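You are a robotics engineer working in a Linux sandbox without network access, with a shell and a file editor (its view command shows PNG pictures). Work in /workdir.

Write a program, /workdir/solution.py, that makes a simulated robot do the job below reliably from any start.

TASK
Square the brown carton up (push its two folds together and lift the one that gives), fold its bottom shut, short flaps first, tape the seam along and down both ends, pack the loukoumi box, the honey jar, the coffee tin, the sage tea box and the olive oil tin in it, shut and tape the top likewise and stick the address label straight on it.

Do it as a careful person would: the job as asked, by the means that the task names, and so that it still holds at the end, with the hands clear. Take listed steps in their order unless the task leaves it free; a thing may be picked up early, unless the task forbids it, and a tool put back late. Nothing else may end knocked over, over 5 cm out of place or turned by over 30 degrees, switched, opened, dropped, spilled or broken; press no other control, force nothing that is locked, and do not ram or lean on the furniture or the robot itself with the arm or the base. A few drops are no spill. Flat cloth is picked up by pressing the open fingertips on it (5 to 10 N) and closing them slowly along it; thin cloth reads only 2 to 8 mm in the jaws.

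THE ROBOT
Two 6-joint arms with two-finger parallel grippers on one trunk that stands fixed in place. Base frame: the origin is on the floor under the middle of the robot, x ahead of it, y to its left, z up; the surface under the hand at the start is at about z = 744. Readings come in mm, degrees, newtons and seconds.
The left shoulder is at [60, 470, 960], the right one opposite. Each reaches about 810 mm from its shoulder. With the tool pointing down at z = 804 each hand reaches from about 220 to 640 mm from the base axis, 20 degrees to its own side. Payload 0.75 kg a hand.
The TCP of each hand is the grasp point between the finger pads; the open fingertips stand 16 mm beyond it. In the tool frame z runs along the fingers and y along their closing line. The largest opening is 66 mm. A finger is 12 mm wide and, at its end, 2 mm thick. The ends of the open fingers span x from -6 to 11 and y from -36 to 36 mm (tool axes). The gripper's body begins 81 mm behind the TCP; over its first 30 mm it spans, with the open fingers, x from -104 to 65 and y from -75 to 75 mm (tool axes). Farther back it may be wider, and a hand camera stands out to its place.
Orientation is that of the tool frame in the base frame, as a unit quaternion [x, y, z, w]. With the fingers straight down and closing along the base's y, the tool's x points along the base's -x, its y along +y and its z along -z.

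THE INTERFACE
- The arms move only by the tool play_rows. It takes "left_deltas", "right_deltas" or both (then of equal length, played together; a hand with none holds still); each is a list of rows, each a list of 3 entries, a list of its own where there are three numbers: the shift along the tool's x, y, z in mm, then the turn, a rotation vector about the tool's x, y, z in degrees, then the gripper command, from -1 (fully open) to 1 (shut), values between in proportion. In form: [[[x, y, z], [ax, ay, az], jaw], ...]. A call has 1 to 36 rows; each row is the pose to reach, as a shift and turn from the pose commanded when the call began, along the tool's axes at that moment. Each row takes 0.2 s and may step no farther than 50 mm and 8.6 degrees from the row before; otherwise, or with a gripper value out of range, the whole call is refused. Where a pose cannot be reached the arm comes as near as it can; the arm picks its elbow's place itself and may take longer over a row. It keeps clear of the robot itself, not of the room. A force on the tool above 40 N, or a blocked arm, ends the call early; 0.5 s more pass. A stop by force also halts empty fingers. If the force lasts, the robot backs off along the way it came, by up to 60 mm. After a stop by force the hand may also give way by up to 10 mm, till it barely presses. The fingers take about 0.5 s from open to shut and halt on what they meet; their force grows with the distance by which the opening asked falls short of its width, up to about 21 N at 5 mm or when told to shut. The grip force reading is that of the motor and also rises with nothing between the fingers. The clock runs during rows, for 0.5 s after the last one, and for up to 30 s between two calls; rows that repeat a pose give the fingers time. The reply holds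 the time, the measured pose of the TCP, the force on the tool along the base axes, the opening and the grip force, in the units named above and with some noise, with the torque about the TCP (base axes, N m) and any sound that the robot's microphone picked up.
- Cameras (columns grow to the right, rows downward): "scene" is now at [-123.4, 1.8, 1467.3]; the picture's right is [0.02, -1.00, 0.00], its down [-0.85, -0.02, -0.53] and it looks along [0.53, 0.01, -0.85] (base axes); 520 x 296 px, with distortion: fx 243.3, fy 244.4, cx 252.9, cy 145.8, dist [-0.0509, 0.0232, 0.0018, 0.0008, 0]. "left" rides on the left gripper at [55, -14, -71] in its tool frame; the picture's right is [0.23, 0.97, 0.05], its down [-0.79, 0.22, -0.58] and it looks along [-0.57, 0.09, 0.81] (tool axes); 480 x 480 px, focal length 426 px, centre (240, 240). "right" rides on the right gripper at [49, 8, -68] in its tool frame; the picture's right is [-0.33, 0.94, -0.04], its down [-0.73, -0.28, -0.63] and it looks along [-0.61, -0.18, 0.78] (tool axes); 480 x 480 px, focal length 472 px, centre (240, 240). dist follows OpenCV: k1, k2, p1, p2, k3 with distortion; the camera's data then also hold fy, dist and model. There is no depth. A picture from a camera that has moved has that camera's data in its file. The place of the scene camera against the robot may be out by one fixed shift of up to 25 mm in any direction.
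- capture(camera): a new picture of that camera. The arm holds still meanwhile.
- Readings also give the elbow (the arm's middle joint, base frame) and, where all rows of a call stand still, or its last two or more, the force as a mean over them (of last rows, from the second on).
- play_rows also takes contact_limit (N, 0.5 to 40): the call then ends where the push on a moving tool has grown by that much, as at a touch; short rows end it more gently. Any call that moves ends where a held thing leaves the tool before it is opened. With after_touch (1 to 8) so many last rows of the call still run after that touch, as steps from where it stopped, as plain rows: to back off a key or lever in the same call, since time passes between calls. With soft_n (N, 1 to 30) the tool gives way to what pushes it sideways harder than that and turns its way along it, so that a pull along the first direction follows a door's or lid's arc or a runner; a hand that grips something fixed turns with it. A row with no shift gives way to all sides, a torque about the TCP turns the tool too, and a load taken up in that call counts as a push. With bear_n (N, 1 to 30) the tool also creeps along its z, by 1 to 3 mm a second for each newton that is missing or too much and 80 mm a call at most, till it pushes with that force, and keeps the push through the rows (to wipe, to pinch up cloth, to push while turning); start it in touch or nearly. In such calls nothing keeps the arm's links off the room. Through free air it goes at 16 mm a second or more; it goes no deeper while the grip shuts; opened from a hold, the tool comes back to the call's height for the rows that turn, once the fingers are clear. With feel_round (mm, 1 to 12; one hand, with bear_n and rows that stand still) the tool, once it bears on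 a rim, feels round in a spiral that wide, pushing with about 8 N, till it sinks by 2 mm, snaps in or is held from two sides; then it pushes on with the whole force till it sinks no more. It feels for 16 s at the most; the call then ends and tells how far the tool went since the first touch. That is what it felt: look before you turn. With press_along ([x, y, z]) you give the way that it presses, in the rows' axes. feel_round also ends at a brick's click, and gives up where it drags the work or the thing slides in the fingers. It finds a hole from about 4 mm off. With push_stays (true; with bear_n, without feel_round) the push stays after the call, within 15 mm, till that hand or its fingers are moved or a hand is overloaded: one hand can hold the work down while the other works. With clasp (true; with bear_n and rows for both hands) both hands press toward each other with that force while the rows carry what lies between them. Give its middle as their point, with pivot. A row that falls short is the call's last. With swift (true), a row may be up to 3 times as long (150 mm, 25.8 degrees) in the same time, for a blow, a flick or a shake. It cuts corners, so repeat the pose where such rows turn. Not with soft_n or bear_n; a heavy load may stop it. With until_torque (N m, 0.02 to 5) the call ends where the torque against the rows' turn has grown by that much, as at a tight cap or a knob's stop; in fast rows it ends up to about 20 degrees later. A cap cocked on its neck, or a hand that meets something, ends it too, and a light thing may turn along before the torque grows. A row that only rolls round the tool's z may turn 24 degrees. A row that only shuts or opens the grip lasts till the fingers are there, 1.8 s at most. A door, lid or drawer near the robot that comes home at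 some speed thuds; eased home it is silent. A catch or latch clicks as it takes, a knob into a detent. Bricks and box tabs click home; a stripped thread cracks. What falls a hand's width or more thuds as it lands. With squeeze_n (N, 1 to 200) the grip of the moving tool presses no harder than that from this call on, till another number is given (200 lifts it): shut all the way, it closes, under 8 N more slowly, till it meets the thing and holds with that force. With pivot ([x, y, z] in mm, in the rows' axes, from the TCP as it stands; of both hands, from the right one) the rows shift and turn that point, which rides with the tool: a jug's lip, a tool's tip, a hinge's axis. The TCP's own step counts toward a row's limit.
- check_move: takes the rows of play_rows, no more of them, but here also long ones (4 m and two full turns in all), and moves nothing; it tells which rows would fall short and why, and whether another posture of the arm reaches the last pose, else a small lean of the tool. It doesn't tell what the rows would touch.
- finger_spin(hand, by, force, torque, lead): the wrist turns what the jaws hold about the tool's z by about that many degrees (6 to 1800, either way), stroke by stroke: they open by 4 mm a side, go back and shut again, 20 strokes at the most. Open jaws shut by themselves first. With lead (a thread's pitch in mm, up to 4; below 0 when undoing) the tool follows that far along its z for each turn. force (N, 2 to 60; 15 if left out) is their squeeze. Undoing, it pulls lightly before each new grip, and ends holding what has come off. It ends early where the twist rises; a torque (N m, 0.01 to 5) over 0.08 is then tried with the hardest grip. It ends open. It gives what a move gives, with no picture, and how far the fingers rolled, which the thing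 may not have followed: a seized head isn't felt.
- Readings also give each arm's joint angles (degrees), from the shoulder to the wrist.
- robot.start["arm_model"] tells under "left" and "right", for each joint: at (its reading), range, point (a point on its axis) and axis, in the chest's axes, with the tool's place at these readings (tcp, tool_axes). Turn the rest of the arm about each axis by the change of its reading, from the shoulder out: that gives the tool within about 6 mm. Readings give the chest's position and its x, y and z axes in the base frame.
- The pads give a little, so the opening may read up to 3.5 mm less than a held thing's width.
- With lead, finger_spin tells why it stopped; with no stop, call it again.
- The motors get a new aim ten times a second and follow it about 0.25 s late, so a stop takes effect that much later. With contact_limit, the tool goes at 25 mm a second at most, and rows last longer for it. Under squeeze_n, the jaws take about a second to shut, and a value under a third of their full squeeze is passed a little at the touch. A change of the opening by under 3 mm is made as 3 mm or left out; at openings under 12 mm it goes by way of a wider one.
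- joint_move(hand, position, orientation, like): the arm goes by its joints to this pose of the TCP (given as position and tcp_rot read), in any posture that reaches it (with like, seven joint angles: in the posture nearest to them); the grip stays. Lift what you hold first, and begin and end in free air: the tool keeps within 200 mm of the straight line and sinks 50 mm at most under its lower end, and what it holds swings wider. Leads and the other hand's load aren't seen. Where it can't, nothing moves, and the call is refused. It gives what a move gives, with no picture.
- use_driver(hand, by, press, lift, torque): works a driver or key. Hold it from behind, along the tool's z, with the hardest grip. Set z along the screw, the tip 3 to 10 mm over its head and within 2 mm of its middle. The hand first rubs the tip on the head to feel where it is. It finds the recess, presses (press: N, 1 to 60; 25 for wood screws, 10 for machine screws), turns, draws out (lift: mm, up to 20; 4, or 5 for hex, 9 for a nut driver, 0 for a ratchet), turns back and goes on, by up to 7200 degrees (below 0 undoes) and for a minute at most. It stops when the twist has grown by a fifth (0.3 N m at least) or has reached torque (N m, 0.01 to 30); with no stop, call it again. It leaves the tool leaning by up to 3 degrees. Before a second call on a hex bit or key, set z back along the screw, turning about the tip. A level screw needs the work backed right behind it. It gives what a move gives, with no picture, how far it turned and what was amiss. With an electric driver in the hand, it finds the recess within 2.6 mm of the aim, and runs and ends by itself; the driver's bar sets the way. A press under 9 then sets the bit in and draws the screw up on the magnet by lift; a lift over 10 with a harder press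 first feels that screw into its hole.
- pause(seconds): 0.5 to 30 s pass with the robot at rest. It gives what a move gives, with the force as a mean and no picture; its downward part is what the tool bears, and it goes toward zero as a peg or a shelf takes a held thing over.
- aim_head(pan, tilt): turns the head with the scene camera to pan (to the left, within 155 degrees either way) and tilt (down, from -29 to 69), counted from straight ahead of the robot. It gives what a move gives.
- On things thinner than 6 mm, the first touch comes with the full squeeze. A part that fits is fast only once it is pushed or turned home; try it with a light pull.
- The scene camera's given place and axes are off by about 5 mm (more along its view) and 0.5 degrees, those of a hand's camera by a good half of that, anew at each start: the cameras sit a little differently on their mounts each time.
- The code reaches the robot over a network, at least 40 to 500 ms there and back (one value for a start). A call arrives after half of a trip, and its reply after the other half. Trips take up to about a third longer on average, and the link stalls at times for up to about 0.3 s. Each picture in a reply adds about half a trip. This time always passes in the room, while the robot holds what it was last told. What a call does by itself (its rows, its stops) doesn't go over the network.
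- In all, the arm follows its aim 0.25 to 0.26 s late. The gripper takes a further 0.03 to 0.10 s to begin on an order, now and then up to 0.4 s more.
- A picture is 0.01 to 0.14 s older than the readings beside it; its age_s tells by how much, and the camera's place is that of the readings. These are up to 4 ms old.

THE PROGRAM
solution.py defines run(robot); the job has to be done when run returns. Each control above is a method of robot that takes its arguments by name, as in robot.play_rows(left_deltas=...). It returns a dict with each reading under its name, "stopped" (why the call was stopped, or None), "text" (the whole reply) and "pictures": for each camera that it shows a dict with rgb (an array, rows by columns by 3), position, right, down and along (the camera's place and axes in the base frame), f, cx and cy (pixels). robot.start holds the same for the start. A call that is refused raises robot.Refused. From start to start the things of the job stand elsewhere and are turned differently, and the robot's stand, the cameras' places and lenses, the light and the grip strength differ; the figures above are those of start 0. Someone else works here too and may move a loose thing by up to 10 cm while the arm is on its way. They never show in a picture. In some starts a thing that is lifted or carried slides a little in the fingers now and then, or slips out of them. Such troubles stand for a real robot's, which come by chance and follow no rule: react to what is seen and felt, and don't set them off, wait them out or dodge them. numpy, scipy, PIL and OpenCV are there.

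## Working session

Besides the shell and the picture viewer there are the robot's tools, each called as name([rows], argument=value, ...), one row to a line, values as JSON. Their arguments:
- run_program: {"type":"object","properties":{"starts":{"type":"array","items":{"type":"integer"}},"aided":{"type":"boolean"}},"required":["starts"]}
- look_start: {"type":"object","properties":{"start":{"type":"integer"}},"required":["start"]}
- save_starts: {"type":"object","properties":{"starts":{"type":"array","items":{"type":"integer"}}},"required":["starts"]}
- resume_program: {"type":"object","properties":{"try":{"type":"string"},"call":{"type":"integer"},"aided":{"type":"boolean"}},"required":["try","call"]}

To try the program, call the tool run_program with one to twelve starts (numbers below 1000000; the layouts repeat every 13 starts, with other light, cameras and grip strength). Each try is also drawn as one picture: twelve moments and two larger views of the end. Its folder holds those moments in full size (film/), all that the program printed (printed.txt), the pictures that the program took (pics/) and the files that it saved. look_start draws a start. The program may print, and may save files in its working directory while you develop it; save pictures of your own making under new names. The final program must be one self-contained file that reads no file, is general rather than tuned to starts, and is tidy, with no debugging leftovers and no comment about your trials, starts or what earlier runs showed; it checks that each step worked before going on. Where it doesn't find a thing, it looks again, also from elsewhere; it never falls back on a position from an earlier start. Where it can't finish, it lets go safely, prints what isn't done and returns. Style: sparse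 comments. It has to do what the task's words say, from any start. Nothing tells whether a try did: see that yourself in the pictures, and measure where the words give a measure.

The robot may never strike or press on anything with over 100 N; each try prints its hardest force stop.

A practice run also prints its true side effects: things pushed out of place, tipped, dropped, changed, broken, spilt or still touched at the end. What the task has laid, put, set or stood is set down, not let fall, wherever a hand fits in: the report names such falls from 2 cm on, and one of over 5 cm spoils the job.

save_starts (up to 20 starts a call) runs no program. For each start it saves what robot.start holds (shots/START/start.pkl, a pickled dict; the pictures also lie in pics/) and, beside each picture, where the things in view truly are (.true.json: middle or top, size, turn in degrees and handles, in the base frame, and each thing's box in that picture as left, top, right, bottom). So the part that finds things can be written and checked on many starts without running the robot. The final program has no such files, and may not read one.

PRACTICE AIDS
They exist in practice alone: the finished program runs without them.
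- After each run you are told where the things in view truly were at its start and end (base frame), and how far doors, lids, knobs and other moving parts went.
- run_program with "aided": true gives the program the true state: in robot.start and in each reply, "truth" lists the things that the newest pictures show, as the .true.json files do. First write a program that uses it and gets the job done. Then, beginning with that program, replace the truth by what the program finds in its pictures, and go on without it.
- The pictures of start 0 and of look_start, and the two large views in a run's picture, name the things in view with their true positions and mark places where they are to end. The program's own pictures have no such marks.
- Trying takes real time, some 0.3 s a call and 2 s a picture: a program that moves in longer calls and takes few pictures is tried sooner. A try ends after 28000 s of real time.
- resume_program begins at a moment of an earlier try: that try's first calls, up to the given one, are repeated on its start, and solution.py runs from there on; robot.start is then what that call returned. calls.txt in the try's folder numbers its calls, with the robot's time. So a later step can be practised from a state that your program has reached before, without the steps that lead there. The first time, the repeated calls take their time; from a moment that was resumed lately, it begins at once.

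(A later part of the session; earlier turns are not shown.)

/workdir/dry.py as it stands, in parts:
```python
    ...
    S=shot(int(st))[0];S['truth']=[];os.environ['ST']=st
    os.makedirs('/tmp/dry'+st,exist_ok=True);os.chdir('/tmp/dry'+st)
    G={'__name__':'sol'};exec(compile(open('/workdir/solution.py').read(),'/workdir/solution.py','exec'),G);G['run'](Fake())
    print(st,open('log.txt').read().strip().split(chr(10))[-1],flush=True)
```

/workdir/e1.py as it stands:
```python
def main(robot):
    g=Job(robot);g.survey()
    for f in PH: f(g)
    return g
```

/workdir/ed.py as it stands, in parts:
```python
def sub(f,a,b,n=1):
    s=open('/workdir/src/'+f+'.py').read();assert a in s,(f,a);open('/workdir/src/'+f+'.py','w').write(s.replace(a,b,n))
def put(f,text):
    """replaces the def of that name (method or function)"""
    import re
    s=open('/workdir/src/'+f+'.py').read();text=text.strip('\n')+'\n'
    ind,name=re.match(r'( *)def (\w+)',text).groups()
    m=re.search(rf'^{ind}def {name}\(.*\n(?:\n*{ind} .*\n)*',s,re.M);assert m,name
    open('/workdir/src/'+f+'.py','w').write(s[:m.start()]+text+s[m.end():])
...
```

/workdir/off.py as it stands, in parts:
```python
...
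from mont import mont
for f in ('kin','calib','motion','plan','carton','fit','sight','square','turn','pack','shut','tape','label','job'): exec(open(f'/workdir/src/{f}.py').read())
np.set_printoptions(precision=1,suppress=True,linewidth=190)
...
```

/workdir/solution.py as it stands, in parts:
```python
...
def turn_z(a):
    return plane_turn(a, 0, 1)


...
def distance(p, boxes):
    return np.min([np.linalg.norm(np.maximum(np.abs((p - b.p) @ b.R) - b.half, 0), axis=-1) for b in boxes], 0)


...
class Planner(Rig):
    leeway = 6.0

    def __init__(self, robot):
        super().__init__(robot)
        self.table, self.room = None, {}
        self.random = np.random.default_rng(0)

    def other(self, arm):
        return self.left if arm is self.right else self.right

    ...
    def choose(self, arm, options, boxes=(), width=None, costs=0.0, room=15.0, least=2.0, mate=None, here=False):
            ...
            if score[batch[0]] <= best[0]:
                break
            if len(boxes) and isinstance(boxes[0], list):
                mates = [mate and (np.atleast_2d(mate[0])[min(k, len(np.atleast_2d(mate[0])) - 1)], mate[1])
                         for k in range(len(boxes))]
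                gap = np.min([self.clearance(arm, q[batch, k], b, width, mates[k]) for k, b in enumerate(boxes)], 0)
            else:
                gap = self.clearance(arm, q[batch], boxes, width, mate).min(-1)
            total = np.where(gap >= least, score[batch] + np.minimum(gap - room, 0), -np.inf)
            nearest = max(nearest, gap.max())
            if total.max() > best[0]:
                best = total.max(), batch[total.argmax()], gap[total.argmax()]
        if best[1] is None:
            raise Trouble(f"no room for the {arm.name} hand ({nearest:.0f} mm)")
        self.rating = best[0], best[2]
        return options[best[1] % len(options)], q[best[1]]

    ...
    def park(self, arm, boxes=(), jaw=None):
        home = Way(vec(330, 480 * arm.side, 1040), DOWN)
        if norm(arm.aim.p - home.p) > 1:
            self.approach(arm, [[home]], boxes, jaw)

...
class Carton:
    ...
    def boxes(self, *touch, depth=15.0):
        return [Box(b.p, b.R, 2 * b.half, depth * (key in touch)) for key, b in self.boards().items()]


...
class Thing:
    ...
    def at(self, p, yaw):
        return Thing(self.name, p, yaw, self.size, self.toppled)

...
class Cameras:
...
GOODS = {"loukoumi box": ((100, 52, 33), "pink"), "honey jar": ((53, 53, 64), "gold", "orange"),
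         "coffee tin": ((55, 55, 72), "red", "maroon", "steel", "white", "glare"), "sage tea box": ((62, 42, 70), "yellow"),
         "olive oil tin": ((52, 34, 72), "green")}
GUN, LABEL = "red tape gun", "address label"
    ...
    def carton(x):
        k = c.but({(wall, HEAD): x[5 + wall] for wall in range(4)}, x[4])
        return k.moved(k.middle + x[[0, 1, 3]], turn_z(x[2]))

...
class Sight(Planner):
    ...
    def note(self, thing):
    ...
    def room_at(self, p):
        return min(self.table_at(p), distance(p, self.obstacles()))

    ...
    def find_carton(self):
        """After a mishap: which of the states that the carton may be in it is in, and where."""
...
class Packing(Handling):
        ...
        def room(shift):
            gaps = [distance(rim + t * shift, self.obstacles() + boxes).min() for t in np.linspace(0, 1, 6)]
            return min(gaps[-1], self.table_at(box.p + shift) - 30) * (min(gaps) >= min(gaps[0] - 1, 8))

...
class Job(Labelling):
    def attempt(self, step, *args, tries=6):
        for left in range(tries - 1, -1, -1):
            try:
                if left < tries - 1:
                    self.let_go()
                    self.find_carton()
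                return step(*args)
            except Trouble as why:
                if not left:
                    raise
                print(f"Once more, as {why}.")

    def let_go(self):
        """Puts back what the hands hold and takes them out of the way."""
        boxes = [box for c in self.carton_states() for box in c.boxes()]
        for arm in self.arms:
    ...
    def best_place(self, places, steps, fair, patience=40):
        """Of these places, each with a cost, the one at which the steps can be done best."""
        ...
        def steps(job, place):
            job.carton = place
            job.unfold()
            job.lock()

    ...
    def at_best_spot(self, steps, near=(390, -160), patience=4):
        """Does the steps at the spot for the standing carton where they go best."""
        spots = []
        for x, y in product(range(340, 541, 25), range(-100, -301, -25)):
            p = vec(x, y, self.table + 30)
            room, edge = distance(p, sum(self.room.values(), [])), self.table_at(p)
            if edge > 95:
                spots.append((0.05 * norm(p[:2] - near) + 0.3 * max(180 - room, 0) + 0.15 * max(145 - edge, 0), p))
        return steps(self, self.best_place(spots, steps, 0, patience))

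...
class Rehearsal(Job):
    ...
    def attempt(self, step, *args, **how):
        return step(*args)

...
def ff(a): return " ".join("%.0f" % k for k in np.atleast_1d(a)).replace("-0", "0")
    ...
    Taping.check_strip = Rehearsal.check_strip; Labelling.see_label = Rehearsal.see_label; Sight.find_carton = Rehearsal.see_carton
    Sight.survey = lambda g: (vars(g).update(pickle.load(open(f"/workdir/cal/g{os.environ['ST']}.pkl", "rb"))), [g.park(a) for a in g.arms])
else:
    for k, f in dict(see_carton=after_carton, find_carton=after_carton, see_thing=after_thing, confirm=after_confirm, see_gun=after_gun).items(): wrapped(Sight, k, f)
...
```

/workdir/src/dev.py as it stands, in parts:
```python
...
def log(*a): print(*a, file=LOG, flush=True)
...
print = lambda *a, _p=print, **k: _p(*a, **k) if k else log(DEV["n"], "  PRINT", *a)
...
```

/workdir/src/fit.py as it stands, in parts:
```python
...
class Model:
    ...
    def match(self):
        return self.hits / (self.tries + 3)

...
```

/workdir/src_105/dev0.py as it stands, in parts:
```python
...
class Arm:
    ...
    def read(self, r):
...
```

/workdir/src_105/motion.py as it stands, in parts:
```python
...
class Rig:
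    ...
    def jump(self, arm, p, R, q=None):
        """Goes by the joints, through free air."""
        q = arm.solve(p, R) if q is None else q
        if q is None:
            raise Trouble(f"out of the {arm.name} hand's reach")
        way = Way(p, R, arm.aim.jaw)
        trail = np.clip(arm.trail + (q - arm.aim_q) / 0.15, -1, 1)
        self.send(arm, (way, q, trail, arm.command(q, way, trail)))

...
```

```bash
cd /workdir && python3 - <<'E'
import glob,re
for f in sorted(glob.glob('runs/*/log.txt'))[-60:]:
    L=open(f).read().split('\n');last={};o=[]
    for i,l in enumerate(L):
        m=re.match(r'   T (\d+) ([a-z ]+) (-?\d+) (-?\d+) ',l)
        if m:
            p=int(m[3]),int(m[4]);q=last.get(m[2]);last[m[2]]=p
            if q and any('seek' in k for k in L[max(0,i-25):i]) and abs(p[0]-q[0])+abs(p[1]-q[1])>15: o.append(f'{m[1]} {m[2][:6]} {q}->{p}')
        if 'dbg lost' in l: o.append(l[7:60])
        m=re.match(r'   dbg still \d+ \d+ (-?\d+) (-?\d+) (-?\d+)',l)
        if 'carton has moved' in l and 'TROUB' in l: o.append(l[:30])
    if o: print(f[5:-8],' | '.join(o)[:260])
E
head -12 dry.py
```

```text
090_start2 374 sage t (527, 31)->(506, -10)
093_start13 lost honey jar 53 585 274 0 566 268 779 | lost honey jar 58 567 269 0 585 274 779 | lost olive oil tin 76 668 138 87 675 141 785 | lost honey jar 65 574 271 0 567 269 779 | lost honey jar 50 583 274 0 567 269 779
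093_start20 lost red tape gun 77 363 -606 35 360 -616 773
093_start22 lost olive oil tin 75 404 88 133 408 88 765
093_start23 lost address label 15 779 401 -157 662 131 819
097_start13 lost red tape gun 78 622 -593 35 619 -588 776 | lost honey jar 72 573 272 0 566 268 779 | lost honey jar 61 574 272 0 566 268 779 | 391   TROUBLE bring_near the c | lost red tape gun 74 613 -585 42 619 -588 776 | 447 honey  (340, 25)->(389, -43) | 489   TROUBL
097_start20 lost red tape gun 62 360 -614 30 360 -616 772 | lost red tape gun 86 351 -579 -40 360 -616 772 | lost red tape gun 60 389 -676 6 351 -579 772 | lost red tape gun 77 359 -619 32 389 -676 772 | lost red tape gun 69 403 -628 105 359 -619 772 | lost red tape gun 8
097_start22 lost olive oil tin 14 325 85 5 408 89 767 | lost red tape gun 69 430 -571 46 435 -573 767 | lost red tape gun 67 449 -584 79 435 -573 767 | lost red tape gun 58 436 -579 55 449 -584 764 | lost red tape gun 65 437 -578 55 449 -584 764 | lost red tape gun 68 436
097_start23 lost red tape gun 56 573 -537 -15 575 -521 772 | lost red tape gun 60 561 -515 -7 575 -521 772 | 353   TROUBLE pack the carton  | lost red tape gun 56 615 -502 128 575 -521 772 | lost address label 60 661 137 -110 662 130 819
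098_start27 361 loukou (327, 148)->(313, 57)
098_start37 lost coffee tin 66 658 43 0 568 86 774 | 426 coffee (658, 42)->(684, 24)
099_start27 617 red ta (490, -535)->(521, -544)
099_start29 440 loukou (365, 0)->(372, 77) | 455   TROUBLE pack the carton 
099_start32 343   TROUBLE pack the carton  | 416 sage t (419, 341)->(291, -1)
101_start48 520 olive  (407, 89)->(326, 82)
101_start50 331 loukou (431, 376)->(438, 287)
101_start51 566 sage t (365, 25)->(372, 12) | 589 sage t (372, 12)->(462, 52)
106_start50 543 olive  (452, 148)->(360, 21)
107_start50 399 honey  (330, 282)->(367, 26) | 466 coffee (368, -1)->(362, 24) | 520 sage t (357, 136)->(367, -4) | 573 olive  (449, 147)->(364, -2)
108_start177 342 loukou (315, 25)->(332, -48)
"""dry.py START | RUN[:start] CALL : kinematic dry run of solution.py"""
import sys,os,pickle,json,glob,runpy,copy
from off import *
class Fake:
    class Refused(Exception): pass
    def __init__(s):
        s.start=S;s.s={k:v for k,v in S.items() if k not in('pictures','truth')};s.s['text']='time';s.s['stopped']=None;s.t=0
    def put(s,h,p,R,near=None):
        near=np.delete(near or s.s[h+'_joint angles'],2)
        q=sorted(postures(h,p,R),key=lambda q:np.abs(wrap(q-near)).sum())[0]
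        s.s[h+'_joint angles']=np.insert(q,2,0).tolist();s.s[h+'_position']=p.tolist();s.s[h+'_tcp_rot']=Rotation.from_matrix(R).as_quat().tolist()
    def joint_move(s,hand,position,orientation,like):
```

```bash
cd /workdir && python3 - <<'E'
from ed import *
sub('dev','''    Sight.survey = lambda g: (vars(g).update(pickle.load(open(f"/workdir/cal/g{os.environ['ST']}.pkl", "rb"))), [g.park(a) for a in g.arms])
''','''    def dry_survey(g):
        seed = os.environ.get("FUZZ")
        if not seed: vars(g).update(pickle.load(open(f"/workdir/cal/g{os.environ['ST']}.pkl", "rb")))
        else:
            r = np.random.default_rng(int(seed)); F = open("/workdir/cal/fuzz.txt").read().split(); f = F[int(seed) % len(F)]
            v = pickle.loads(pickle.load(open(f, "rb"))[61])[0]; w = pickle.loads(pickle.load(open(r.choice(F), "rb"))[61])[0]
            vars(g).update(v, left=w["left"], right=w["right"], arms=w["arms"])
            name = r.choice([*GOODS, *GOODS, GUN]); t = g.things[name]; del g.room[name]
            for _ in range(200):
                p = t.p + r.uniform(70, 100) * turn_z(r.uniform(0, 360))[:, 0]
                if min(g.room_at(p), distance(p, g.carton.boxes())) > min(t.size[0], 220) / 2 + 15: break
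            else: p = t.p
            g.note(t.at(p, t.yaw + r.uniform(-20, 20) * (not t.round))); log("FUZZ", f.split("/")[-2], name, ff(t.p[:2]), "to", ff(p[:2]))
            for a in g.arms: g.robot.put(a.name, *a.sent, np.insert(a.q, 2, 0).tolist())
        [g.park(a) for a in g.arms]
    Sight.survey = dry_survey
''')
sub('plan','    leeway = 6.0\n','    leeway, lenience = 6.0, 0.0\n')
sub('plan','np.where(gap >= least, score','np.where(gap >= least - self.lenience, score')
put('job','''    def attempt(self, step, *args, tries=6):
        """Does the step, anew after a mishap; where it finds no room, the hands may pass closer to things."""
        self.lenience = 0
        for left in range(tries - 1, -1, -1):
            try:
                if left < tries - 1:
                    self.let_go()
                    self.find_carton()
                return step(*args)
            except Trouble as why:
                if not left:
                    raise
                print(f"Once more, as {why}.")
                self.lenience += 3 * str(why).startswith("there is no")
''')
import re
for f in ('plan','square','turn','pack','shut','tape','label','job'):
    s=open(f'src/{f}.py').read()
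    s=re.sub(r'"no (room|place|way|free way)',r'"there is no \1',s)
    open(f'src/{f}.py','w').write(s)
sub('job','return steps(self, self.best_place(spots, steps, 0, patience))','return steps(self, self.attempt(self.best_place, spots, steps, 0, patience))')
s=open('src/motion.py').read().replace('''f"out of the {arm.name} hand's reach"''','''f"a place is out of the {arm.name} hand's reach"''');open('src/motion.py','w').write(s)
E
grep -n "there is no" src/*.py | cut -c1-170
python3 - <<'E'
from off import *
ok=[]
for f in sorted(glob.glob('/workdir/runs/*/states.pkl')):
    if int(f.split('/')[-2][:3])<97 or int(f.split('/')[-2][:3]) in (100,106,107): continue
    try:
        v=pickle.loads(pickle.load(open(f,'rb'))[61])[0]
        if len(v['things'])==7 and 'guesses' in v: ok.append(f)
    except Exception as e: pass
open('cal/fuzz.txt','w').write('\n'.join(ok));print(sorted(int(f.split('start')[1].split('/')[0])%13 for f in ok))
E
cat > fuzz <<'E'
#!/bin/bash
# fuzz FROM TO
cd /workdir; export OMP_NUM_THREADS=1 OPENBLAS_NUM_THREADS=1; cp solution.py /tmp/fz_solution.py
echo "$@" | tr ' ' '\n' | xargs -P2 -I{} sh -c 'FUZZ={} SOL=/tmp/fz_solution.py python3 dry.py 0 > /tmp/fz{}.txt 2>&1'
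for k in "$@"; do if grep -q -E "FAIL|TROUBLE" /tmp/dryf$k/log.txt; then echo "$k $(grep FUZZ /tmp/dryf$k/log.txt) :: $(grep TROUBLE /tmp/dryf$k/log.txt | cut -d' ' -f5- | uniq -c | tr -s ' \n' ' ' | cut -c1-200) $(grep FAIL /tmp/dryf$k/log.txt | cut -c1-200)"; fi; done
E
chmod +x fuzz; sed -i "s#os.makedirs('/tmp/dry'+st,exist_ok=True);os.chdir('/tmp/dry'+st)#d='/tmp/dry'+('f'+os.environ['FUZZ'] if 'FUZZ' in os.environ else st);os.makedirs(d,exist_ok=True);os.chdir(d)#; s#open('/workdir/solution.py')#open(os.environ.get('SOL','/workdir/solution.py'))#" dry.py; ./mk e1.py
```

```text
src/job.py:17:                self.lenience += 3 * str(why).startswith("there is no")
src/job.py:43:        expect(found, "there is no room to work on the carton")
src/pack.py:129:        expect(places, f"there is no place from which to pack the {thing.name}")
src/pack.py:148:            expect(not thing.round, f"there is no way to fetch the {thing.name}")
src/pack.py:184:        raise Trouble(f"there is no way to pack the {name}")
src/plan.py:95:        expect(options, f"there is no place for the {arm.name} hand")
src/plan.py:122:            raise Trouble(f"there is no room for the {arm.name} hand ({nearest:.0f} mm)")
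src/plan.py:164:        raise Trouble(f"there is no free way for the {arm.name} arm")
src/sight.py:139:        """Notes the places at which there is no table, or something unknown on it."""
src/square.py:74:        expect(plans, "there is no room to push the carton's folds together")
src/turn.py:106:        expect(found, "there is no way to move the carton")
[0, 0, 1, 1, 1, 3, 4, 5, 5, 6, 6, 6, 7, 7, 8, 8, 8, 9, 9, 10, 10, 11, 11, 12, 12, 12]
```

```bash
cd /workdir && ./fuzz $(seq 1 54)
```

```text
Still running in the background as job /tmp/bash_jobs.1000/bae109f0da0d (pid 18889).
```

```bash
cd /workdir && cat src/label.py; sed -n 1,84p src/carton.py
```

```text
# ---------------------------------------------------------------- the label

def pinch(at, along, dip, skew, flip):
    """The fingertips at this place on a label that runs on along a level direction, sloping down by dip."""
    return tip_at(at, rot(np.cross(Z, along), dip) @ turn_z(skew) @ frame(along, y=flip * Z))


def label_model(at, yaw, slope, loose):
    """at is the place at which the fingertips hold it."""
    def shape(x):
        R = turn_z(x[2]) @ turn_y(x[3])
        return [corners(vec(*x[:2], at[2]) + 40 * R[:, 0], R, (114, 76, 0.2))]

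    return Model(shape, [*at[:2], yaw, slope], [8, 8, 10, loose], "white", "glare")


class Labelling(Taping):
    def label_place(self, side):
        return self.carton.middle + 36 * side * self.carton.R[:, 2] + 52.5 * Z

    def plan_laying(self, hold, mate=None):
        """The label's far end comes down first; also gives the side of the seam."""
        a, kinds = self.carton.R[:, 0], list(product((1, -1), (16, 22, 30)))
        options = [[pinch(self.label_place(side) + (57 - 96 * cosd(slope)) * a + (96 * sind(slope) + up) * Z, a, dip, *hold)
                    for slope, up in ((dip + 15, 50), (dip + 15, 18), (dip + 15, 0), (22, 0), (13, 0), (6, 0))]
                   for side, dip in kinds]
        ways, q = self.choose(self.left, options, touched(self.carton.boxes(), 30), 0,
                              np.array([0.2 * dip for _, dip in kinds]), mate=mate)
        return ways, q, kinds[options.index(ways)][0]

    def take_label(self):
        arm, c, label = self.left, self.carton, self.see_thing(LABEL)
        u = turn_z(wrap(label.yaw + 90, 180))[:, 0]
        at, kinds, costs = label.p - 40 * u, [], []
        for hold in product(range(-45, 31, 15), (1, -1)):
            with suppress(Trouble):
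                self.plan_laying(hold, mate=False)
                kinds += [(dip, *hold) for dip in (12, 22, 32)]
                costs += [0.05 * (dip + abs(hold[0])) - self.rating[0] for dip in (12, 22, 32)]
        options = [[pinch(at + s * u + z * Z, u, dip + more, *hold) for s, z, more in
                    ((-50, 50 * sind(dip), 0), (-25, 25 * sind(dip), 0), (0, 0, 0), (4, 25, 8), (25, 65, 15), (45, 130, 15))]
                   for dip, *hold in kinds]
        lying = self.room.pop(label.name)
        ways, q = self.choose(arm, options, c.boxes(), 30, np.array(costs), room=8, least=0)
        self.travel(arm, q[0], c.boxes() + lying, jaw_for(30))
        self.check_thing(LABEL)
        self.move(arm, ways[1], step=10, free=True)
        self.move(arm, ways[2], step=8)
        self.jaws(arm, SHUT, 8)
        self.move(arm, *ways[3:], step=5)
        self.label = kinds[options.index(ways)][1:]

    def see_label(self, at, slope, loose):
        """By how much the label lies off this place, and off the carton's length."""
        model = label_model(at, self.carton.yaw, slope, loose)
        fit([model], [self.look(), self.look(self.right)], (24, 18, 12, 8, 5, 4))
        self.debug("label", 100 * model.match, model.tries, model.x - model.mean)  # DEV
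        if model.match < 0.25:
            self.label = None
            raise Trouble("the label is not where it should be")
        return vec(*model.x[:2], at[2]) - at, model.x[2] - self.carton.yaw

    def watch_label(self, side):
        at = self.label_place(side)
        self.face(self.right, at + 130 * self.carton.R[:, 0] + 240 * Z, at, self.carton.boxes())

    def bring_label(self):
        """Holds the label over its place; gives the path that lays it down straight, and the side of the seam."""
        arm, c = self.left, self.see_carton()
        ways, q, side = self.plan_laying(self.label)
        axes = pinch(c.p, X, 0, *self.label).R.T
        arm.held = [(*(TIP * Z + axes @ vec(s, n, -s / 4)), 18) for s, n in product((20, 50, 80), (-22, 22))]
        self.travel(arm, q[0], c.boxes(), pace=0.6)
        self.watch_label(side)
        self.check_carton()
        self.move(arm, ways[1], step=8, free=True)
        arm.held = []
        off, askew = self.see_label(arm.tip, 35, 10)
        return [tip_at(w.p + TIP * w.R[:, 2] - off, turn_z(-askew) @ w.R) for w in ways[1:]], side

    def lay_label(self):
        if not self.label:
            self.take_label()
        ways, side = self.bring_label()
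        left, right, c, a = self.left, self.right, self.carton, self.carton.R[:, 0]
        self.move(left, *ways, step=4)

        def presses(R, *places):
            return [tip_at(self.label_place(side) + s * a + up * Z, R, push=-push * Z)
                    for s in places for up, push in ((14, 0), (0, 0), (0, 8), (0, 8), (0, 8), (0, 0), (14, 0))]

        leans = [leaning(tilt, c.yaw + 180, roll) for tilt, roll in product((0, 15, 30), (0, 180))]
        options = [[back(presses(R, 42)[0], 0, 50)] + presses(R, 42, 18) for R in leans]
        ways = self.approach(right, options, touched(c.boxes(), 30), jaw_for(40), room=8)
        self.move(right, *ways[:-2], step=7)
        self.label = None
        self.move(left, *[back(left.aim, 0, 7, jaw_for(16))] * 4, back(left.aim, 60, 0), back(left.aim, 90, 70), step=7)
        self.move(right, *ways[-2:], *presses(ways[0].R, -2, -20, -36, -50, 52), step=7)
        self.move(right, back(right.aim, 0, 70))
        return side

    def check_label(self, side):
        self.watch_label(side)
        off, askew = self.see_label(self.label_place(side) - 40 * self.carton.R[:, 0], 0, 0.1)
        expect(norm(off) < 25 and abs(askew) < 8, "the label is not straight")


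# ---------------------------------------------------------------- the carton

LONG, SHORT, FLAP, BOARD = 240.0, 160.0, 81.0, 4.0
FRONT, RIGHT, BACK, LEFT = range(4)
HEAD, FOOT = -1, 1


class Carton:
    """p is the front wall's middle; the axes run to the right, from head to foot and toward the back wall.

    The head is the end that is being worked on: first the bottom, then the top."""

    def __init__(self, p, R, opening, flaps=None):
        self.p, self.R, self.opening = np.asarray(p, float), R, opening
        self.flaps = dict(flaps or {(wall, end): 0.0 for wall in range(4) for end in (HEAD, FOOT)})

    def but(self, flaps=None, opening=None):
        return Carton(self.p, self.R, self.opening if opening is None else opening, {**self.flaps, **(flaps or {})})

    def folded(self, front, short, rear):
        return self.but({(wall, HEAD): angle for wall, angle in enumerate((front, short, rear, short))})

    def moved(self, middle, turn=np.eye(3)):
        return Carton(middle + turn @ (self.p - self.middle), turn @ self.R, self.opening, self.flaps)

    def half_turned(self):
        """The same carton, with its walls named from the other side."""
        return Carton(self.p + SHORT * self.across, self.R * [-1, 1, -1], self.opening,
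                      {((wall + 2) % 4, end): f for (wall, end), f in self.flaps.items()})

    def upended(self):
        """The same carton, with its other end named the head."""
        return Carton(self.p + SHORT * self.across, self.R * [1, -1, -1], 180 - self.opening,
                      {((2 - wall) % 4, -end): f for (wall, end), f in self.flaps.items()})

    @property
    def yaw(self):
        return heading(self.R[:, 0])

    @property
    def stand(self):
        """The height of its middle when it stands on its foot."""
        return 52.5 if self.flaps[FRONT, FOOT] > 45 else 131.5

    @property
    def lying(self):
        return abs(self.R[2, 1]) < 0.5

    @property
    def across(self):
        return self.R @ vec(cosd(self.opening), 0, sind(self.opening))

    @property
    def middle(self):
        return self.p + SHORT / 2 * self.across

    def wall(self, wall):
        """The middle of a wall's inner face, the way along it, its outward normal, its length and its height."""
        a, d = self.R[:, 0], self.across
        along = (a, d, -a, -d)[wall]
        p = self.middle + (-SHORT * d, LONG * a, SHORT * d, -LONG * a)[wall] / 2
        return p, along, np.cross(self.R[:, 1], along), (LONG, SHORT)[wall % 2], (101.0, 93.0)[wall % 2]

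    def flap(self, wall, end, angle=None):
        """The middle of a flap's crease, the way along the crease, the way to its edge and its outward normal."""
        p, along, out, _, height = self.wall(wall)
        f, up = self.flaps[wall, end] if angle is None else angle, end * self.R[:, 1]
        return p + BOARD / 2 * out + height / 2 * up, along, up * cosd(f) - out * sind(f), out * cosd(f) + up * sind(f)

    def boards(self):
        boards = {}
        for wall in range(4):
            p, along, out, length, height = self.wall(wall)
            boards[wall] = Box(p + BOARD / 2 * out, np.column_stack([along, self.R[:, 1], out]), (length, height, BOARD))
            for end in (HEAD, FOOT):
                p, along, way, out = self.flap(wall, end)
                boards[wall, end] = Box(p + FLAP / 2 * way, np.column_stack([along, way, out]),
                                        (length - 8, FLAP, BOARD))
        return boards

    def boxes(self, *touch, depth=15.0):
        return [Box(b.p, b.R, 2 * b.half, depth * (key in touch)) for key, b in self.boards().items()]
```

```bash
sleep 575; ls -d /tmp/dryf* | wc -l; grep -h -E "FAIL" /tmp/dryf*/log.txt | cut -c1-200
```

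```text
39
FAIL attempt > best_place sol.Trouble: there is no room to work on the carton
```

```bash
sleep 578
```

```text
(no output)
```

```bash
sleep 578
```

```text
(no output)
```

```bash
for i in $(seq 57); do [ -f /tmp/bash_jobs.1000/bae109f0da0d/rc ] && break; sleep 10; done; ls -d /tmp/dryf* | wc -l; cat /tmp/bash_jobs.1000/bae109f0da0d/stdout
```

```text
54
35 FUZZ 099_start29 sage tea box 583 55 to 660 22 ::  1 at_best_spot there is no room to work on the carton  FAIL attempt > best_place sol.Trouble: there is no room to work on the carton
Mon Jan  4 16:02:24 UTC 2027
```

run_program(starts=[174,179,171,176,178,180], aided=true)

```text
start 174: the program ran to its end; ended at 1706 s after 641 calls; force stops 0; side effects: none; picture: runs/109_start174/film.png
truly, at the start (base frame, mm): brown carton middle [494.0, -184.0, 741.0], turned -95.0 degrees; loukoumi box middle [431.0, 92.0, 755.0], turned 173.0 degrees; brown carton inside top [450.0, -179.0, 823.0], turned -95.0 degrees; honey jar middle [307.0, 100.0, 772.0], turned -133.0 degrees; coffee tin middle [357.0, 285.0, 777.0], turned 4.0 degrees; sage tea box middle [567.0, 227.0, 773.0], turned -168.0 degrees; olive oil tin middle [439.0, 173.0, 777.0], turned -158.0 degrees; address label middle [575.0, 116.0, 815.0], turned -103.0 degrees; brown carton left bottom flap middle [411.0, -135.0, 748.0], turned to 0.0 degrees (shut 90.0, open 0.0); brown carton front bottom flap middle [403.0, -175.0, 741.0], turned to 0.0 degrees (shut 90.0, open 0.0); brown carton left wall middle [498.0, -144.0, 748.0], turned to 2.0 degrees (shut 90.0, open 0.0); brown carton back bottom flap middle [388.0, -334.0, 751.0], turned to 0.0 degrees (shut 90.0, open 0.0); brown carton left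 top flap middle [585.0, -152.0, 748.0], turned to 0.0 degrees (shut 90.0, open 0.0); brown carton back wall middle [479.0, -343.0, 751.0], turned to 178.0 degrees (shut 90.0, open 0.0); label feeder middle [600.0, 110.0, 777.0], turned -103.0 degrees; brown carton front top flap middle [585.0, -192.0, 741.0], turned to 0.0 degrees (shut 90.0, open 0.0)
truly, at the end (base frame, mm): address label middle [378.0, -142.0, 844.0], turned 176.0 degrees; notched rail middle [394.0, 622.0, 773.0], turned -43.0 degrees; notched rail middle [419.0, 649.0, 773.0], turned -43.0 degrees; wind shield middle [443.0, 675.0, 787.0], turned -43.0 degrees; slotted rack middle [419.0, 649.0, 749.0], turned -43.0 degrees; red tape gun middle [537.0, -579.0, 768.0], turned 7.0 degrees; brown carton back top flap middle [377.0, -139.0, 842.0], turned to 90.2 degrees (shut 90.0, open 0.0); brown carton front top flap middle [459.0, -145.0, 842.0], turned to 90.2 degrees (shut 90.0, open 0.0); brown carton back wall middle [336.0, -136.0, 792.0], turned to 90.4 degrees (shut 90.0, open 0.0); battery middle [520.0, 773.0, 764.0], turned -107.0 degrees
truly, parts that move: brown carton left bottom flap turns from 90 (shut) to 0 (open) degrees: 0 at the start, 0 to 116.2 on the way, 89.7 at the end; brown carton front bottom flap turns from 90 (shut) to 0 (open) degrees: 0 at the start, -4.9 to 90.3 on the way, 90 at the end; brown carton left wall turns from 90 (shut) to 0 (open) degrees: 2 at the start, 2 to 101.2 on the way, 89.6 at the end; brown carton back bottom flap turns from 90 (shut) to 0 (open) degrees: 0 at the start, -10.9 to 90.3 on the way, 90 at the end; brown carton left top flap turns from 90 (shut) to 0 (open) degrees: 0 at the start, 0 to 99.4 on the way, 89.9 at the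 end; brown carton back wall turns from 90 (shut) to 0 (open) degrees: 178 at the start, 78.8 to 178 on the way, 90.4 at the end; brown carton front top flap turns from 90 (shut) to 0 (open) degrees: 0 at the start, -0.5 to 90.3 on the way, 90.2 at the end; brown carton back top flap turns from 90 (shut) to 0 (open) degrees: 0 at the start, -6.6 to 90.3 on the way, 90.2 at the end

start 179: the program ran to its end; ended at 1815 s after 655 calls; force stops 0; side effects: none; picture: runs/109_start179/film.png
truly, at the start (base frame, mm): brown carton middle [498.0, -147.0, 745.0], turned -95.0 degrees; loukoumi box middle [347.0, 160.0, 761.0], turned 122.0 degrees; brown carton inside top [454.0, -144.0, 827.0], turned -95.0 degrees; honey jar middle [489.0, 50.0, 773.0], turned -56.0 degrees; coffee tin middle [473.0, 127.0, 780.0], turned 110.0 degrees; sage tea box middle [418.0, 274.0, 780.0], turned 180.0 degrees; olive oil tin middle [611.0, 225.0, 780.0], turned -10.0 degrees; address label middle [663.0, 129.0, 818.0], turned -106.0 degrees; brown carton left bottom flap middle [415.0, -100.0, 752.0], turned to 0.0 degrees (shut 90.0, open 0.0); brown carton front bottom flap middle [407.0, -139.0, 745.0], turned to 0.0 degrees (shut 90.0, open 0.0); brown carton left wall middle [502.0, -107.0, 752.0], turned to 2.0 degrees (shut 90.0, open 0.0); brown carton back bottom flap middle [393.0, -299.0, 754.0], turned to 0.0 degrees (shut 90.0, open 0.0); brown carton left top flap middle [589.0, -115.0, 752.0], turned to 0.0 degrees (shut 90.0, open 0.0); brown carton back wall middle [484.0, -307.0, 754.0], turned to 178.0 degrees (shut 90.0, open 0.0); brown carton front top flap middle [589.0, -155.0, 745.0], turned to 0.0 degrees (shut 90.0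, open 0.0); brown carton back top flap middle [575.0, -315.0, 754.0], turned to 0.0 degrees (shut 90.0, open 0.0)
truly, at the end (base frame, mm): address label middle [432.0, -117.0, 848.0], turned 177.0 degrees; notched rail middle [383.0, 711.0, 777.0], turned -26.0 degrees; notched rail middle [400.0, 744.0, 777.0], turned -26.0 degrees; red tape gun middle [580.0, -524.0, 772.0], turned -9.0 degrees; slotted rack middle [400.0, 744.0, 753.0], turned -26.0 degrees; wind shield middle [416.0, 777.0, 791.0], turned -26.0 degrees; brown carton back top flap middle [428.0, -123.0, 846.0], turned to 90.3 degrees (shut 90.0, open 0.0); brown carton back wall middle [387.0, -120.0, 795.0], turned to 92.4 degrees (shut 90.0, open 0.0); brown carton front top flap middle [510.0, -121.0, 846.0], turned to 90.2 degrees (shut 90.0, open 0.0)
truly, parts that move: brown carton left bottom flap turns from 90 (shut) to 0 (open) degrees: 0 at the start, 0 to 120.2 on the way, 89.7 at the end; brown carton front bottom flap turns from 90 (shut) to 0 (open) degrees: 0 at the start, -3.6 to 90.3 on the way, 90.2 at the end; brown carton left wall turns from 90 (shut) to 0 (open) degrees: 2 at the start, 2 to 98.7 on the way, 87.6 at the end; brown carton back bottom flap turns from 90 (shut) to 0 (open) degrees: 0 at the start, -6.5 to 90.3 on the way, 90.2 at the end; brown carton left top flap turns from 90 (shut) to 0 (open) degrees: 0 at the start, 0 to 99.5 on the way, 90 at the end; brown carton back wall turns from 90 (shut) to 0 (open) degrees: 178 at the start, 81.3 to 178 on the way, 92.4 at the end; brown carton front top flap turns from 90 (shut) to 0 (open) degrees: 0 at the start, -1.5 to 90.3 on the way, 90.2 at the end; brown carton back top flap turns from 90 (shut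) to 0 (open) degrees: 0 at the start, -9.1 to 90.3 on the way, 90.3 at the end

start 171: the program ran to its end; ended at 1368 s after 526 calls; force stops 0; side effects: none; picture: runs/109_start171/film.png
truly, at the start (base frame, mm): loukoumi box middle [449.0, 97.0, 759.0], turned 67.0 degrees; brown carton inside top [385.0, -204.0, 827.0], turned -77.0 degrees; honey jar middle [397.0, 288.0, 777.0], turned 61.0 degrees; coffee tin middle [449.0, 226.0, 778.0], turned 116.0 degrees; sage tea box middle [521.0, 31.0, 776.0], turned -22.0 degrees; olive oil tin middle [603.0, 247.0, 778.0], turned -44.0 degrees; address label middle [540.0, 130.0, 819.0], turned -85.0 degrees; wind shield middle [426.0, 755.0, 789.0], turned 6.0 degrees; notched rail middle [434.0, 735.0, 775.0], turned 4.0 degrees; notched rail middle [437.0, 700.0, 775.0], turned 4.0 degrees; slotted rack middle [429.0, 721.0, 753.0], turned 6.0 degrees; brown carton left bottom flap middle [334.0, -175.0, 752.0], turned to 0.0 degrees (shut 90.0, open 0.0); brown carton left wall middle [419.0, -154.0, 752.0], turned to 2.0 degrees (shut 90.0, open 0.0); brown carton front bottom flap middle [339.0, -215.0, 745.0], turned to 0.0 degrees (shut 90.0, open 0.0); brown carton left top flap middle [504.0, -134.0, 752.0], turned to 0.0 degrees (shut 90.0, open 0.0); brown carton front top flap middle [517.0, -172.0, 745.0], turned to 0.0 degrees (shut 90.0, open 0.0)
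truly, at the end (base frame, mm): brown carton middle [365.0, -236.0, 796.0], turned 91.0 degrees; loukoumi box middle [472.0, -304.0, 767.0], turned -15.0 degrees; sage tea box middle [521.0, 31.0, 776.0], turned -22.0 degrees; olive oil tin middle [603.0, 247.0, 778.0], turned -44.0 degrees; address label middle [540.0, 130.0, 819.0], turned -85.0 degrees; label feeder middle [566.0, 133.0, 781.0], turned -85.0 degrees; brown carton right top flap middle [444.0, -109.0, 883.0], turned to -0.0 degrees (shut 90.0, open 0.0); brown carton right wall middle [444.0, -109.0, 796.0], turned to 87.6 degrees (shut 90.0, open 0.0); brown carton left top flap middle [450.0, -353.0, 883.0], turned to 0.0 degrees (shut 90.0, open 0.0); brown carton back top flap middle [529.0, -226.0, 887.0], turned to -0.0 degrees (shut 90.0, open 0.0); brown carton back wall middle [529.0, -226.0, 796.0], turned to 92.4 degrees (shut 90.0, open 0.0); brown carton front top flap middle [365.0, -236.0, 887.0], turned to -0.7 degrees (shut 90.0, open 0.0); brown carton left wall middle [450.0, -353.0, 796.0], turned to 87.6 degrees (shut 90.0, open 0.0); brown carton left bottom flap middle [447.0, -313.0, 749.0], turned to 89.9 degrees (shut 90.0, open 0.0); leaflet middle [863.0, -92.0, 876.0], turned -87.0 degrees; red tape gun middle [640.0, -560.0, 773.0], turned 18.0 degrees
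truly, parts that move: brown carton left bottom flap turns from 90 (shut) to 0 (open) degrees: 0 at the start, 0 to 118.6 on the way, 89.9 at the end; brown carton left wall turns from 90 (shut) to 0 (open) degrees: 2 at the start, 2 to 99.1 on the way, 87.6 at the end; brown carton front bottom flap turns from 90 (shut) to 0 (open) degrees: 0 at the start, -4.1 to 90.3 on the way, 90.2 at the end; brown carton left top flap turns from 90 (shut) to 0 (open) degrees: 0 at the start, 0 to 0 on the way, 0 at the end; brown carton front top flap turns from 90 (shut) to 0 (open) degrees: 0 at the start, -0.7 to 5.4 on the way, -0.7 at the end; brown carton back bottom flap turns from 90 (shut) to 0 (open) degrees: 0 at the start, -5.6 to 90.3 on the way, 90.2 at the end; brown carton back wall turns from 90 (shut) to 0 (open) degrees: 178 at the start, 80.9 to 178 on the way, 92.4 at the end; brown carton back top flap turns from 90 (shut) to 0 (open) degrees: 0 at the start, -2 to 0.5 on the way, -0 at the end

start 176: the program ran to its end; ended at 846 s after 352 calls; force stops 0; side effects: gift carton back bottom is still touched; gift carton front bottom is still touched; parcel gun is still touched; picture: runs/109_start176/film.png
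truly, at the start (base frame, mm): brown carton middle [368.0, -202.0, 742.0], turned -94.0 degrees; loukoumi box middle [457.0, -18.0, 758.0], turned -104.0 degrees; brown carton inside top [324.0, -199.0, 824.0], turned -94.0 degrees; honey jar middle [342.0, 134.0, 773.0], turned -47.0 degrees; coffee tin middle [450.0, 245.0, 779.0], turned -13.0 degrees; sage tea box middle [356.0, 223.0, 776.0], turned 66.0 degrees; olive oil tin middle [518.0, 182.0, 779.0], turned -124.0 degrees; address label middle [563.0, 23.0, 816.0], turned -103.0 degrees; wind shield middle [599.0, 685.0, 784.0], turned -13.0 degrees; notched rail middle [585.0, 620.0, 771.0], turned -13.0 degrees; notched rail middle [592.0, 652.0, 771.0], turned -13.0 degrees; brown carton left bottom flap middle [284.0, -156.0, 749.0], turned to 0.0 degrees (shut 90.0, open 0.0); slotted rack middle [592.0, 652.0, 750.0], turned -13.0 degrees; brown carton left wall middle [371.0, -162.0, 749.0], turned to 2.0 degrees (shut 90.0, open 0.0); brown carton front bottom flap middle [277.0, -196.0, 742.0], turned to 0.0 degrees (shut 90.0, open 0.0); brown carton left top flap middle [459.0, -169.0, 749.0], turned to 0.0 degrees (shut 90.0, open 0.0)
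truly, at the end (base frame, mm): brown carton middle [288.0, -254.0, 872.0], turned -86.0 degrees; loukoumi box middle [457.0, -18.0, 758.0], turned -104.0 degrees; brown carton inside top [369.0, -248.0, 916.0], turned -86.0 degrees; honey jar middle [342.0, 134.0, 773.0], turned -47.0 degrees; coffee tin middle [450.0, 245.0, 779.0], turned -13.0 degrees; sage tea box middle [356.0, 223.0, 776.0], turned 66.0 degrees; olive oil tin middle [518.0, 182.0, 779.0], turned -124.0 degrees; address label middle [563.0, 23.0, 816.0], turned -103.0 degrees; brown carton left bottom flap middle [363.0, -170.0, 919.0], turned to 90.0 degrees (shut 90.0, open 0.0); brown carton left wall middle [361.0, -129.0, 872.0], turned to 88.2 degrees (shut 90.0, open 0.0); brown carton front bottom flap middle [328.0, -251.0, 922.0], turned to 90.3 degrees (shut 90.0, open 0.0); brown carton back bottom flap middle [411.0, -250.0, 922.0], turned to 90.3 degrees (shut 90.0, open 0.0); red tape gun middle [380.0, -406.0, 1079.0], turned 96.0 degrees; brown carton left top flap middle [361.0, -129.0, 784.0], turned to 0.0 degrees (shut 90.0, open 0.0); brown carton right bottom flap middle [377.0, -331.0, 919.0], turned to 90.0 degrees (shut 90.0, open 0.0); brown carton front top flap middle [288.0, -254.0, 781.0], turned to 0.4 degrees (shut 90.0, open 0.0)
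truly, parts that move: brown carton left bottom flap turns from 90 (shut) to 0 (open) degrees: 0 at the start, 0 to 119.5 on the way, 90 at the end; brown carton left wall turns from 90 (shut) to 0 (open) degrees: 2 at the start, 2 to 100 on the way, 88.2 at the end; brown carton front bottom flap turns from 90 (shut) to 0 (open) degrees: 0 at the start, -4.8 to 90.3 on the way, 90.3 at the end; brown carton left top flap turns from 90 (shut) to 0 (open) degrees: 0 at the start, 0 to 0 on the way, 0 at the end; brown carton front top flap turns from 90 (shut) to 0 (open) degrees: 0 at the start, 0 to 4.4 on the way, 0.4 at the end; brown carton back bottom flap turns from 90 (shut) to 0 (open) degrees: 0 at the start, -12.5 to 90.3 on the way, 90.3 at the end; brown carton back wall turns from 90 (shut) to 0 (open) degrees: 178 at the start, 80 to 178 on the way, 91.8 at the end; brown carton back top flap turns from 90 (shut) to 0 (open) degrees: 0 at the start, 0 to 1.6 on the way, 0.6 at the end

start 178: the program ran to its end; ended at 1422 s after 610 calls; force stops 6, the hardest at 42 N; side effects: gift carton back top is still touched; gift carton front top is still touched; picture: runs/109_start178/film.png
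truly, at the start (base frame, mm): brown carton middle [413.0, -163.0, 732.0], turned -124.0 degrees; loukoumi box middle [318.0, 124.0, 748.0], turned -92.0 degrees; brown carton inside top [375.0, -139.0, 814.0], turned -124.0 degrees; honey jar middle [311.0, 305.0, 764.0], turned -83.0 degrees; coffee tin middle [536.0, 244.0, 764.0], turned 155.0 degrees; sage tea box middle [414.0, 277.0, 767.0], turned 136.0 degrees; olive oil tin middle [404.0, 88.0, 764.0], turned -55.0 degrees; address label middle [573.0, 97.0, 805.0], turned -100.0 degrees; brown carton left bottom flap middle [362.0, -81.0, 739.0], turned to 0.0 degrees (shut 90.0, open 0.0); brown carton front bottom flap middle [336.0, -113.0, 732.0], turned to 0.0 degrees (shut 90.0, open 0.0); brown carton left wall middle [435.0, -130.0, 739.0], turned to 2.0 degrees (shut 90.0, open 0.0); brown carton back bottom flap middle [248.0, -246.0, 742.0], turned to 0.0 degrees (shut 90.0, open 0.0); brown carton back wall middle [324.0, -296.0, 742.0], turned to 178.0 degrees (shut 90.0, open 0.0); brown carton left top flap middle [508.0, -178.0, 739.0], turned to 0.0 degrees (shut 90.0, open 0.0); brown carton front top flap middle [489.0, -214.0, 732.0], turned to 0.0 degrees (shut 90.0, open 0.0); brown carton back top flap middle [400.0, -347.0, 742.0], turned to 0.0 degrees (shut 90.0, open 0.0)
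truly, at the end (base frame, mm): brown carton middle [308.0, -146.0, 783.0], turned 86.0 degrees; honey jar middle [354.0, -76.0, 771.0], turned -102.0 degrees; address label middle [573.0, 97.0, 805.0], turned -100.0 degrees; brown carton left top flap middle [383.0, -233.0, 829.0], turned to 90.0 degrees (shut 90.0, open 0.0); brown carton right top flap middle [396.0, -71.0, 829.0], turned to 90.0 degrees (shut 90.0, open 0.0); brown carton right wall middle [400.0, -30.0, 783.0], turned to 89.5 degrees (shut 90.0, open 0.0); brown carton front top flap middle [343.0, -149.0, 855.0], turned to 58.2 degrees (shut 90.0, open 0.0); brown carton back top flap middle [431.0, -155.0, 833.0], turned to 90.3 degrees (shut 90.0, open 0.0); label feeder middle [599.0, 92.0, 768.0], turned -100.0 degrees; red tape gun middle [434.0, -579.0, 759.0], turned 56.0 degrees; leaflet middle [757.0, -242.0, 863.0], turned -82.0 degrees
truly, parts that move: brown carton left bottom flap turns from 90 (shut) to 0 (open) degrees: 0 at the start, 0 to 116.3 on the way, 89.8 at the end; brown carton front bottom flap turns from 90 (shut) to 0 (open) degrees: 0 at the start, -4.8 to 90.3 on the way, 90 at the end; brown carton left wall turns from 90 (shut) to 0 (open) degrees: 2 at the start, 2 to 99.4 on the way, 89.5 at the end; brown carton back bottom flap turns from 90 (shut) to 0 (open) degrees: 0 at the start, -11.4 to 90.3 on the way, 90 at the end; brown carton back wall turns from 90 (shut) to 0 (open) degrees: 178 at the start, 80.6 to 178 on the way, 90.5 at the end; brown carton left top flap turns from 90 (shut) to 0 (open) degrees: 0 at the start, 0 to 98.9 on the way, 90 at the end; brown carton front top flap turns from 90 (shut) to 0 (open) degrees: 0 at the start, -0.9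 to 59.6 on the way, 58.2 at the end; brown carton back top flap turns from 90 (shut) to 0 (open) degrees: 0 at the start, -9.3 to 90.3 on the way, 90.3 at the end

start 180: the program ran to its end; ended at 1773 s after 808 calls; force stops 0; side effects: parcel label is still touched; picture: runs/109_start180/film.png
truly, at the start (base frame, mm): brown carton middle [495.0, -64.0, 741.0], turned -96.0 degrees; loukoumi box middle [436.0, 376.0, 756.0], turned 146.0 degrees; brown carton inside top [451.0, -59.0, 823.0], turned -96.0 degrees; honey jar middle [338.0, 278.0, 772.0], turned 80.0 degrees; coffee tin middle [572.0, 85.0, 777.0], turned -65.0 degrees; sage tea box middle [361.0, 137.0, 774.0], turned -27.0 degrees; olive oil tin middle [456.0, 148.0, 777.0], turned -100.0 degrees; address label middle [563.0, 202.0, 815.0], turned -79.0 degrees; brown carton front bottom flap middle [404.0, -55.0, 741.0], turned to 0.0 degrees (shut 90.0, open 0.0); brown carton left bottom flap middle [412.0, -15.0, 748.0], turned to 0.0 degrees (shut 90.0, open 0.0); brown carton back bottom flap middle [387.0, -213.0, 751.0], turned to 0.0 degrees (shut 90.0, open 0.0); brown carton left wall middle [499.0, -24.0, 748.0], turned to 2.0 degrees (shut 90.0, open 0.0); brown carton back wall middle [478.0, -223.0, 751.0], turned to 178.0 degrees (shut 90.0, open 0.0); brown carton front top flap middle [586.0, -74.0, 741.0], turned to 0.0 degrees (shut 90.0, open 0.0); brown carton left top flap middle [586.0, -34.0, 748.0], turned to 0.0 degrees (shut 90.0, open 0.0); brown carton back top flap middle [569.0, -233.0, 751.0], turned to 0.0 degrees (shut 90.0, open 0.0)
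truly, at the end (base frame, mm): address label middle [505.0, 189.0, 975.0], turned -127.0 degrees; label feeder middle [589.0, 207.0, 777.0], turned -79.0 degrees; brown carton right wall middle [441.0, -321.0, 792.0], turned to 89.6 degrees (shut 90.0, open 0.0); brown carton left wall middle [450.0, -77.0, 792.0], turned to 89.6 degrees (shut 90.0, open 0.0); red tape gun middle [630.0, -463.0, 768.0], turned -8.0 degrees; brown carton back top flap middle [405.0, -198.0, 842.0], turned to 90.3 degrees (shut 90.0, open 0.0); brown carton front top flap middle [487.0, -200.0, 842.0], turned to 90.3 degrees (shut 90.0, open 0.0); brown carton back wall middle [364.0, -197.0, 792.0], turned to 90.4 degrees (shut 90.0, open 0.0)
truly, parts that move: brown carton front bottom flap turns from 90 (shut) to 0 (open) degrees: 0 at the start, -3.5 to 90.3 on the way, 90 at the end; brown carton left bottom flap turns from 90 (shut) to 0 (open) degrees: 0 at the start, 0 to 122.7 on the way, 89.7 at the end; brown carton back bottom flap turns from 90 (shut) to 0 (open) degrees: 0 at the start, -1.9 to 90.3 on the way, 90 at the end; brown carton left wall turns from 90 (shut) to 0 (open) degrees: 2 at the start, 2 to 99 on the way, 89.6 at the end; brown carton back wall turns from 90 (shut) to 0 (open) degrees: 178 at the start, 81 to 178 on the way, 90.4 at the end; brown carton front top flap turns from 90 (shut) to 0 (open) degrees: 0 at the start, -1.8 to 90.3 on the way, 90.3 at the end; brown carton left top flap turns from 90 (shut) to 0 (open) degrees: 0 at the start, 0 to 99.2 on the way, 90 at the end; brown carton back top flap turns from 90 (shut) to 0 (open) degrees: 0 at the start, -3.6 to 90.3 on the way, 90.3 at the end
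```

```bash
cd /workdir && ./after
```

```text
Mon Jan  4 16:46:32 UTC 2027
109
--- 171 (layout 2)
245 TROUBLE lay_strip the red tape gun has moved
== 256 seek red tape gun 772s
== 303 seek red tape gun 913s
425 TROUBLE draw_out the sage tea box has moved
== 437 seek sage tea box 1221s
445 TROUBLE draw_out the sage tea box has moved
== 457 seek sage tea box 1262s
465 TROUBLE draw_out the sage tea box has moved
== 477 seek sage tea box 1302s
485 TROUBLE draw_out the sage tea box has moved
== 497 seek sage tea box 1343s
505 TROUBLE draw_out the sage tea box has moved
== 517 seek sage tea box 1383s
525 TROUBLE draw_out the sage tea box has moved
FAIL fill > attempt > pack_at > pack > bring_near > draw_out > check_thing <run_path>.Trouble: the sage tea box has moved
--- 174 (layout 5)
231 TROUBLE lay_strip the red tape gun has moved
== 242 seek red tape gun 755s
 dbg label 93 115 2 2 0 5
 dbg label 88 153 -2 -2 0 0
== 641 end 1947s
--- 176 (layout 7)
169 TROUBLE lay_strip there is no room for the right hand (-inf mm)
194 TROUBLE lay_strip the red tape gun has moved
== 206 seek red tape gun 592s
237 TROUBLE lay_strip there is no room for the right hand (-inf mm)
284 TROUBLE lay_strip there is no room for the right hand (-inf mm)
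309 TROUBLE lay_strip the red tape gun has moved
== 321 seek red tape gun 848s
352 TROUBLE lay_strip there is no room for the right hand (-inf mm)
FAIL shut > attempt > tape > lay_strip > choose <run_path>.Trouble: there is no room for the right hand (-inf mm)
--- 178 (layout 9)
462 TROUBLE fold_flaps the arm was stopped in row 21 (right hand): the force on the tool passed its limit at 40 N (the readings ar
491 TROUBLE fold_flaps the arm was stopped in row 21 (right hand): the force on the tool passed its limit at 40 N (the readings ar
521 TROUBLE fold_flaps the arm was stopped in row 6 (right hand): the force on the tool passed its limit at 42 N (the readings are
550 TROUBLE fold_flaps the arm was stopped in row 21 (right hand): the force on the tool passed its limit at 40 N (the readings ar
580 TROUBLE fold_flaps the arm was stopped in row 20 (right hand): the force on the tool passed its limit at 40 N (the readings ar
610 TROUBLE fold_flaps the arm was stopped in row 20 (right hand): the force on the tool passed its limit at 40 N (the readings ar
FAIL shut > attempt > fold > fold_flaps > fold_long_flap > move > play > check <run_path>.Trouble: the arm was stopped in row 20 (
--- 179 (layout 10)
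 dbg label 94 152 -1 -3 -1 8
 dbg label 96 167 -1 2 0 0
== 655 end 2064s
--- 180 (layout 11)
== 242 seek red tape gun 706s
328 !! stopped in row 9 (left hand): the held thing left the tool; the commanded pose is now the measured one thud
328 TROUBLE bring_near the arm was stopped in row 9 (left hand): the held thing left the tool
== 343 seek loukoumi box 946s
 dbg label 20 131 1 -4 0 -5
688 TROUBLE lay_label the label is not where it should be
== 701 seek address label 1885s
712 TROUBLE seek the address label is not to be seen
== 725 seek address label 1950s
736 TROUBLE seek the address label is not to be seen
== 749 seek address label 2011s
760 TROUBLE seek the address label is not to be seen
== 773 seek address label 2074s
784 TROUBLE seek the address label is not to be seen
== 797 seek address label 2136s
808 TROUBLE seek the address label is not to be seen
   in lou(73 23) y74 t0 z3 hon(-73 -39) y-20 t0 z3 cof(7 -41) y38 t0 z-1
   in lou(76 20) y71 t0 z8 sag(11 32) y89 t0 z4 oli(-58 34) y-57 t0 z8
   in lou(75 20) y74 t0 z8 sag(10 37) y-89 t0 z4 oli(-60 39) y-57 t0 z8
   in lou(73 17) y70 t0 z5 sag(12 37) y89 t0 z2 oli(-61 36) y-58 t0 z5
   in sag(12 36) y84 t0 z2 oli(-59 41) y-58 t0 z6
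```

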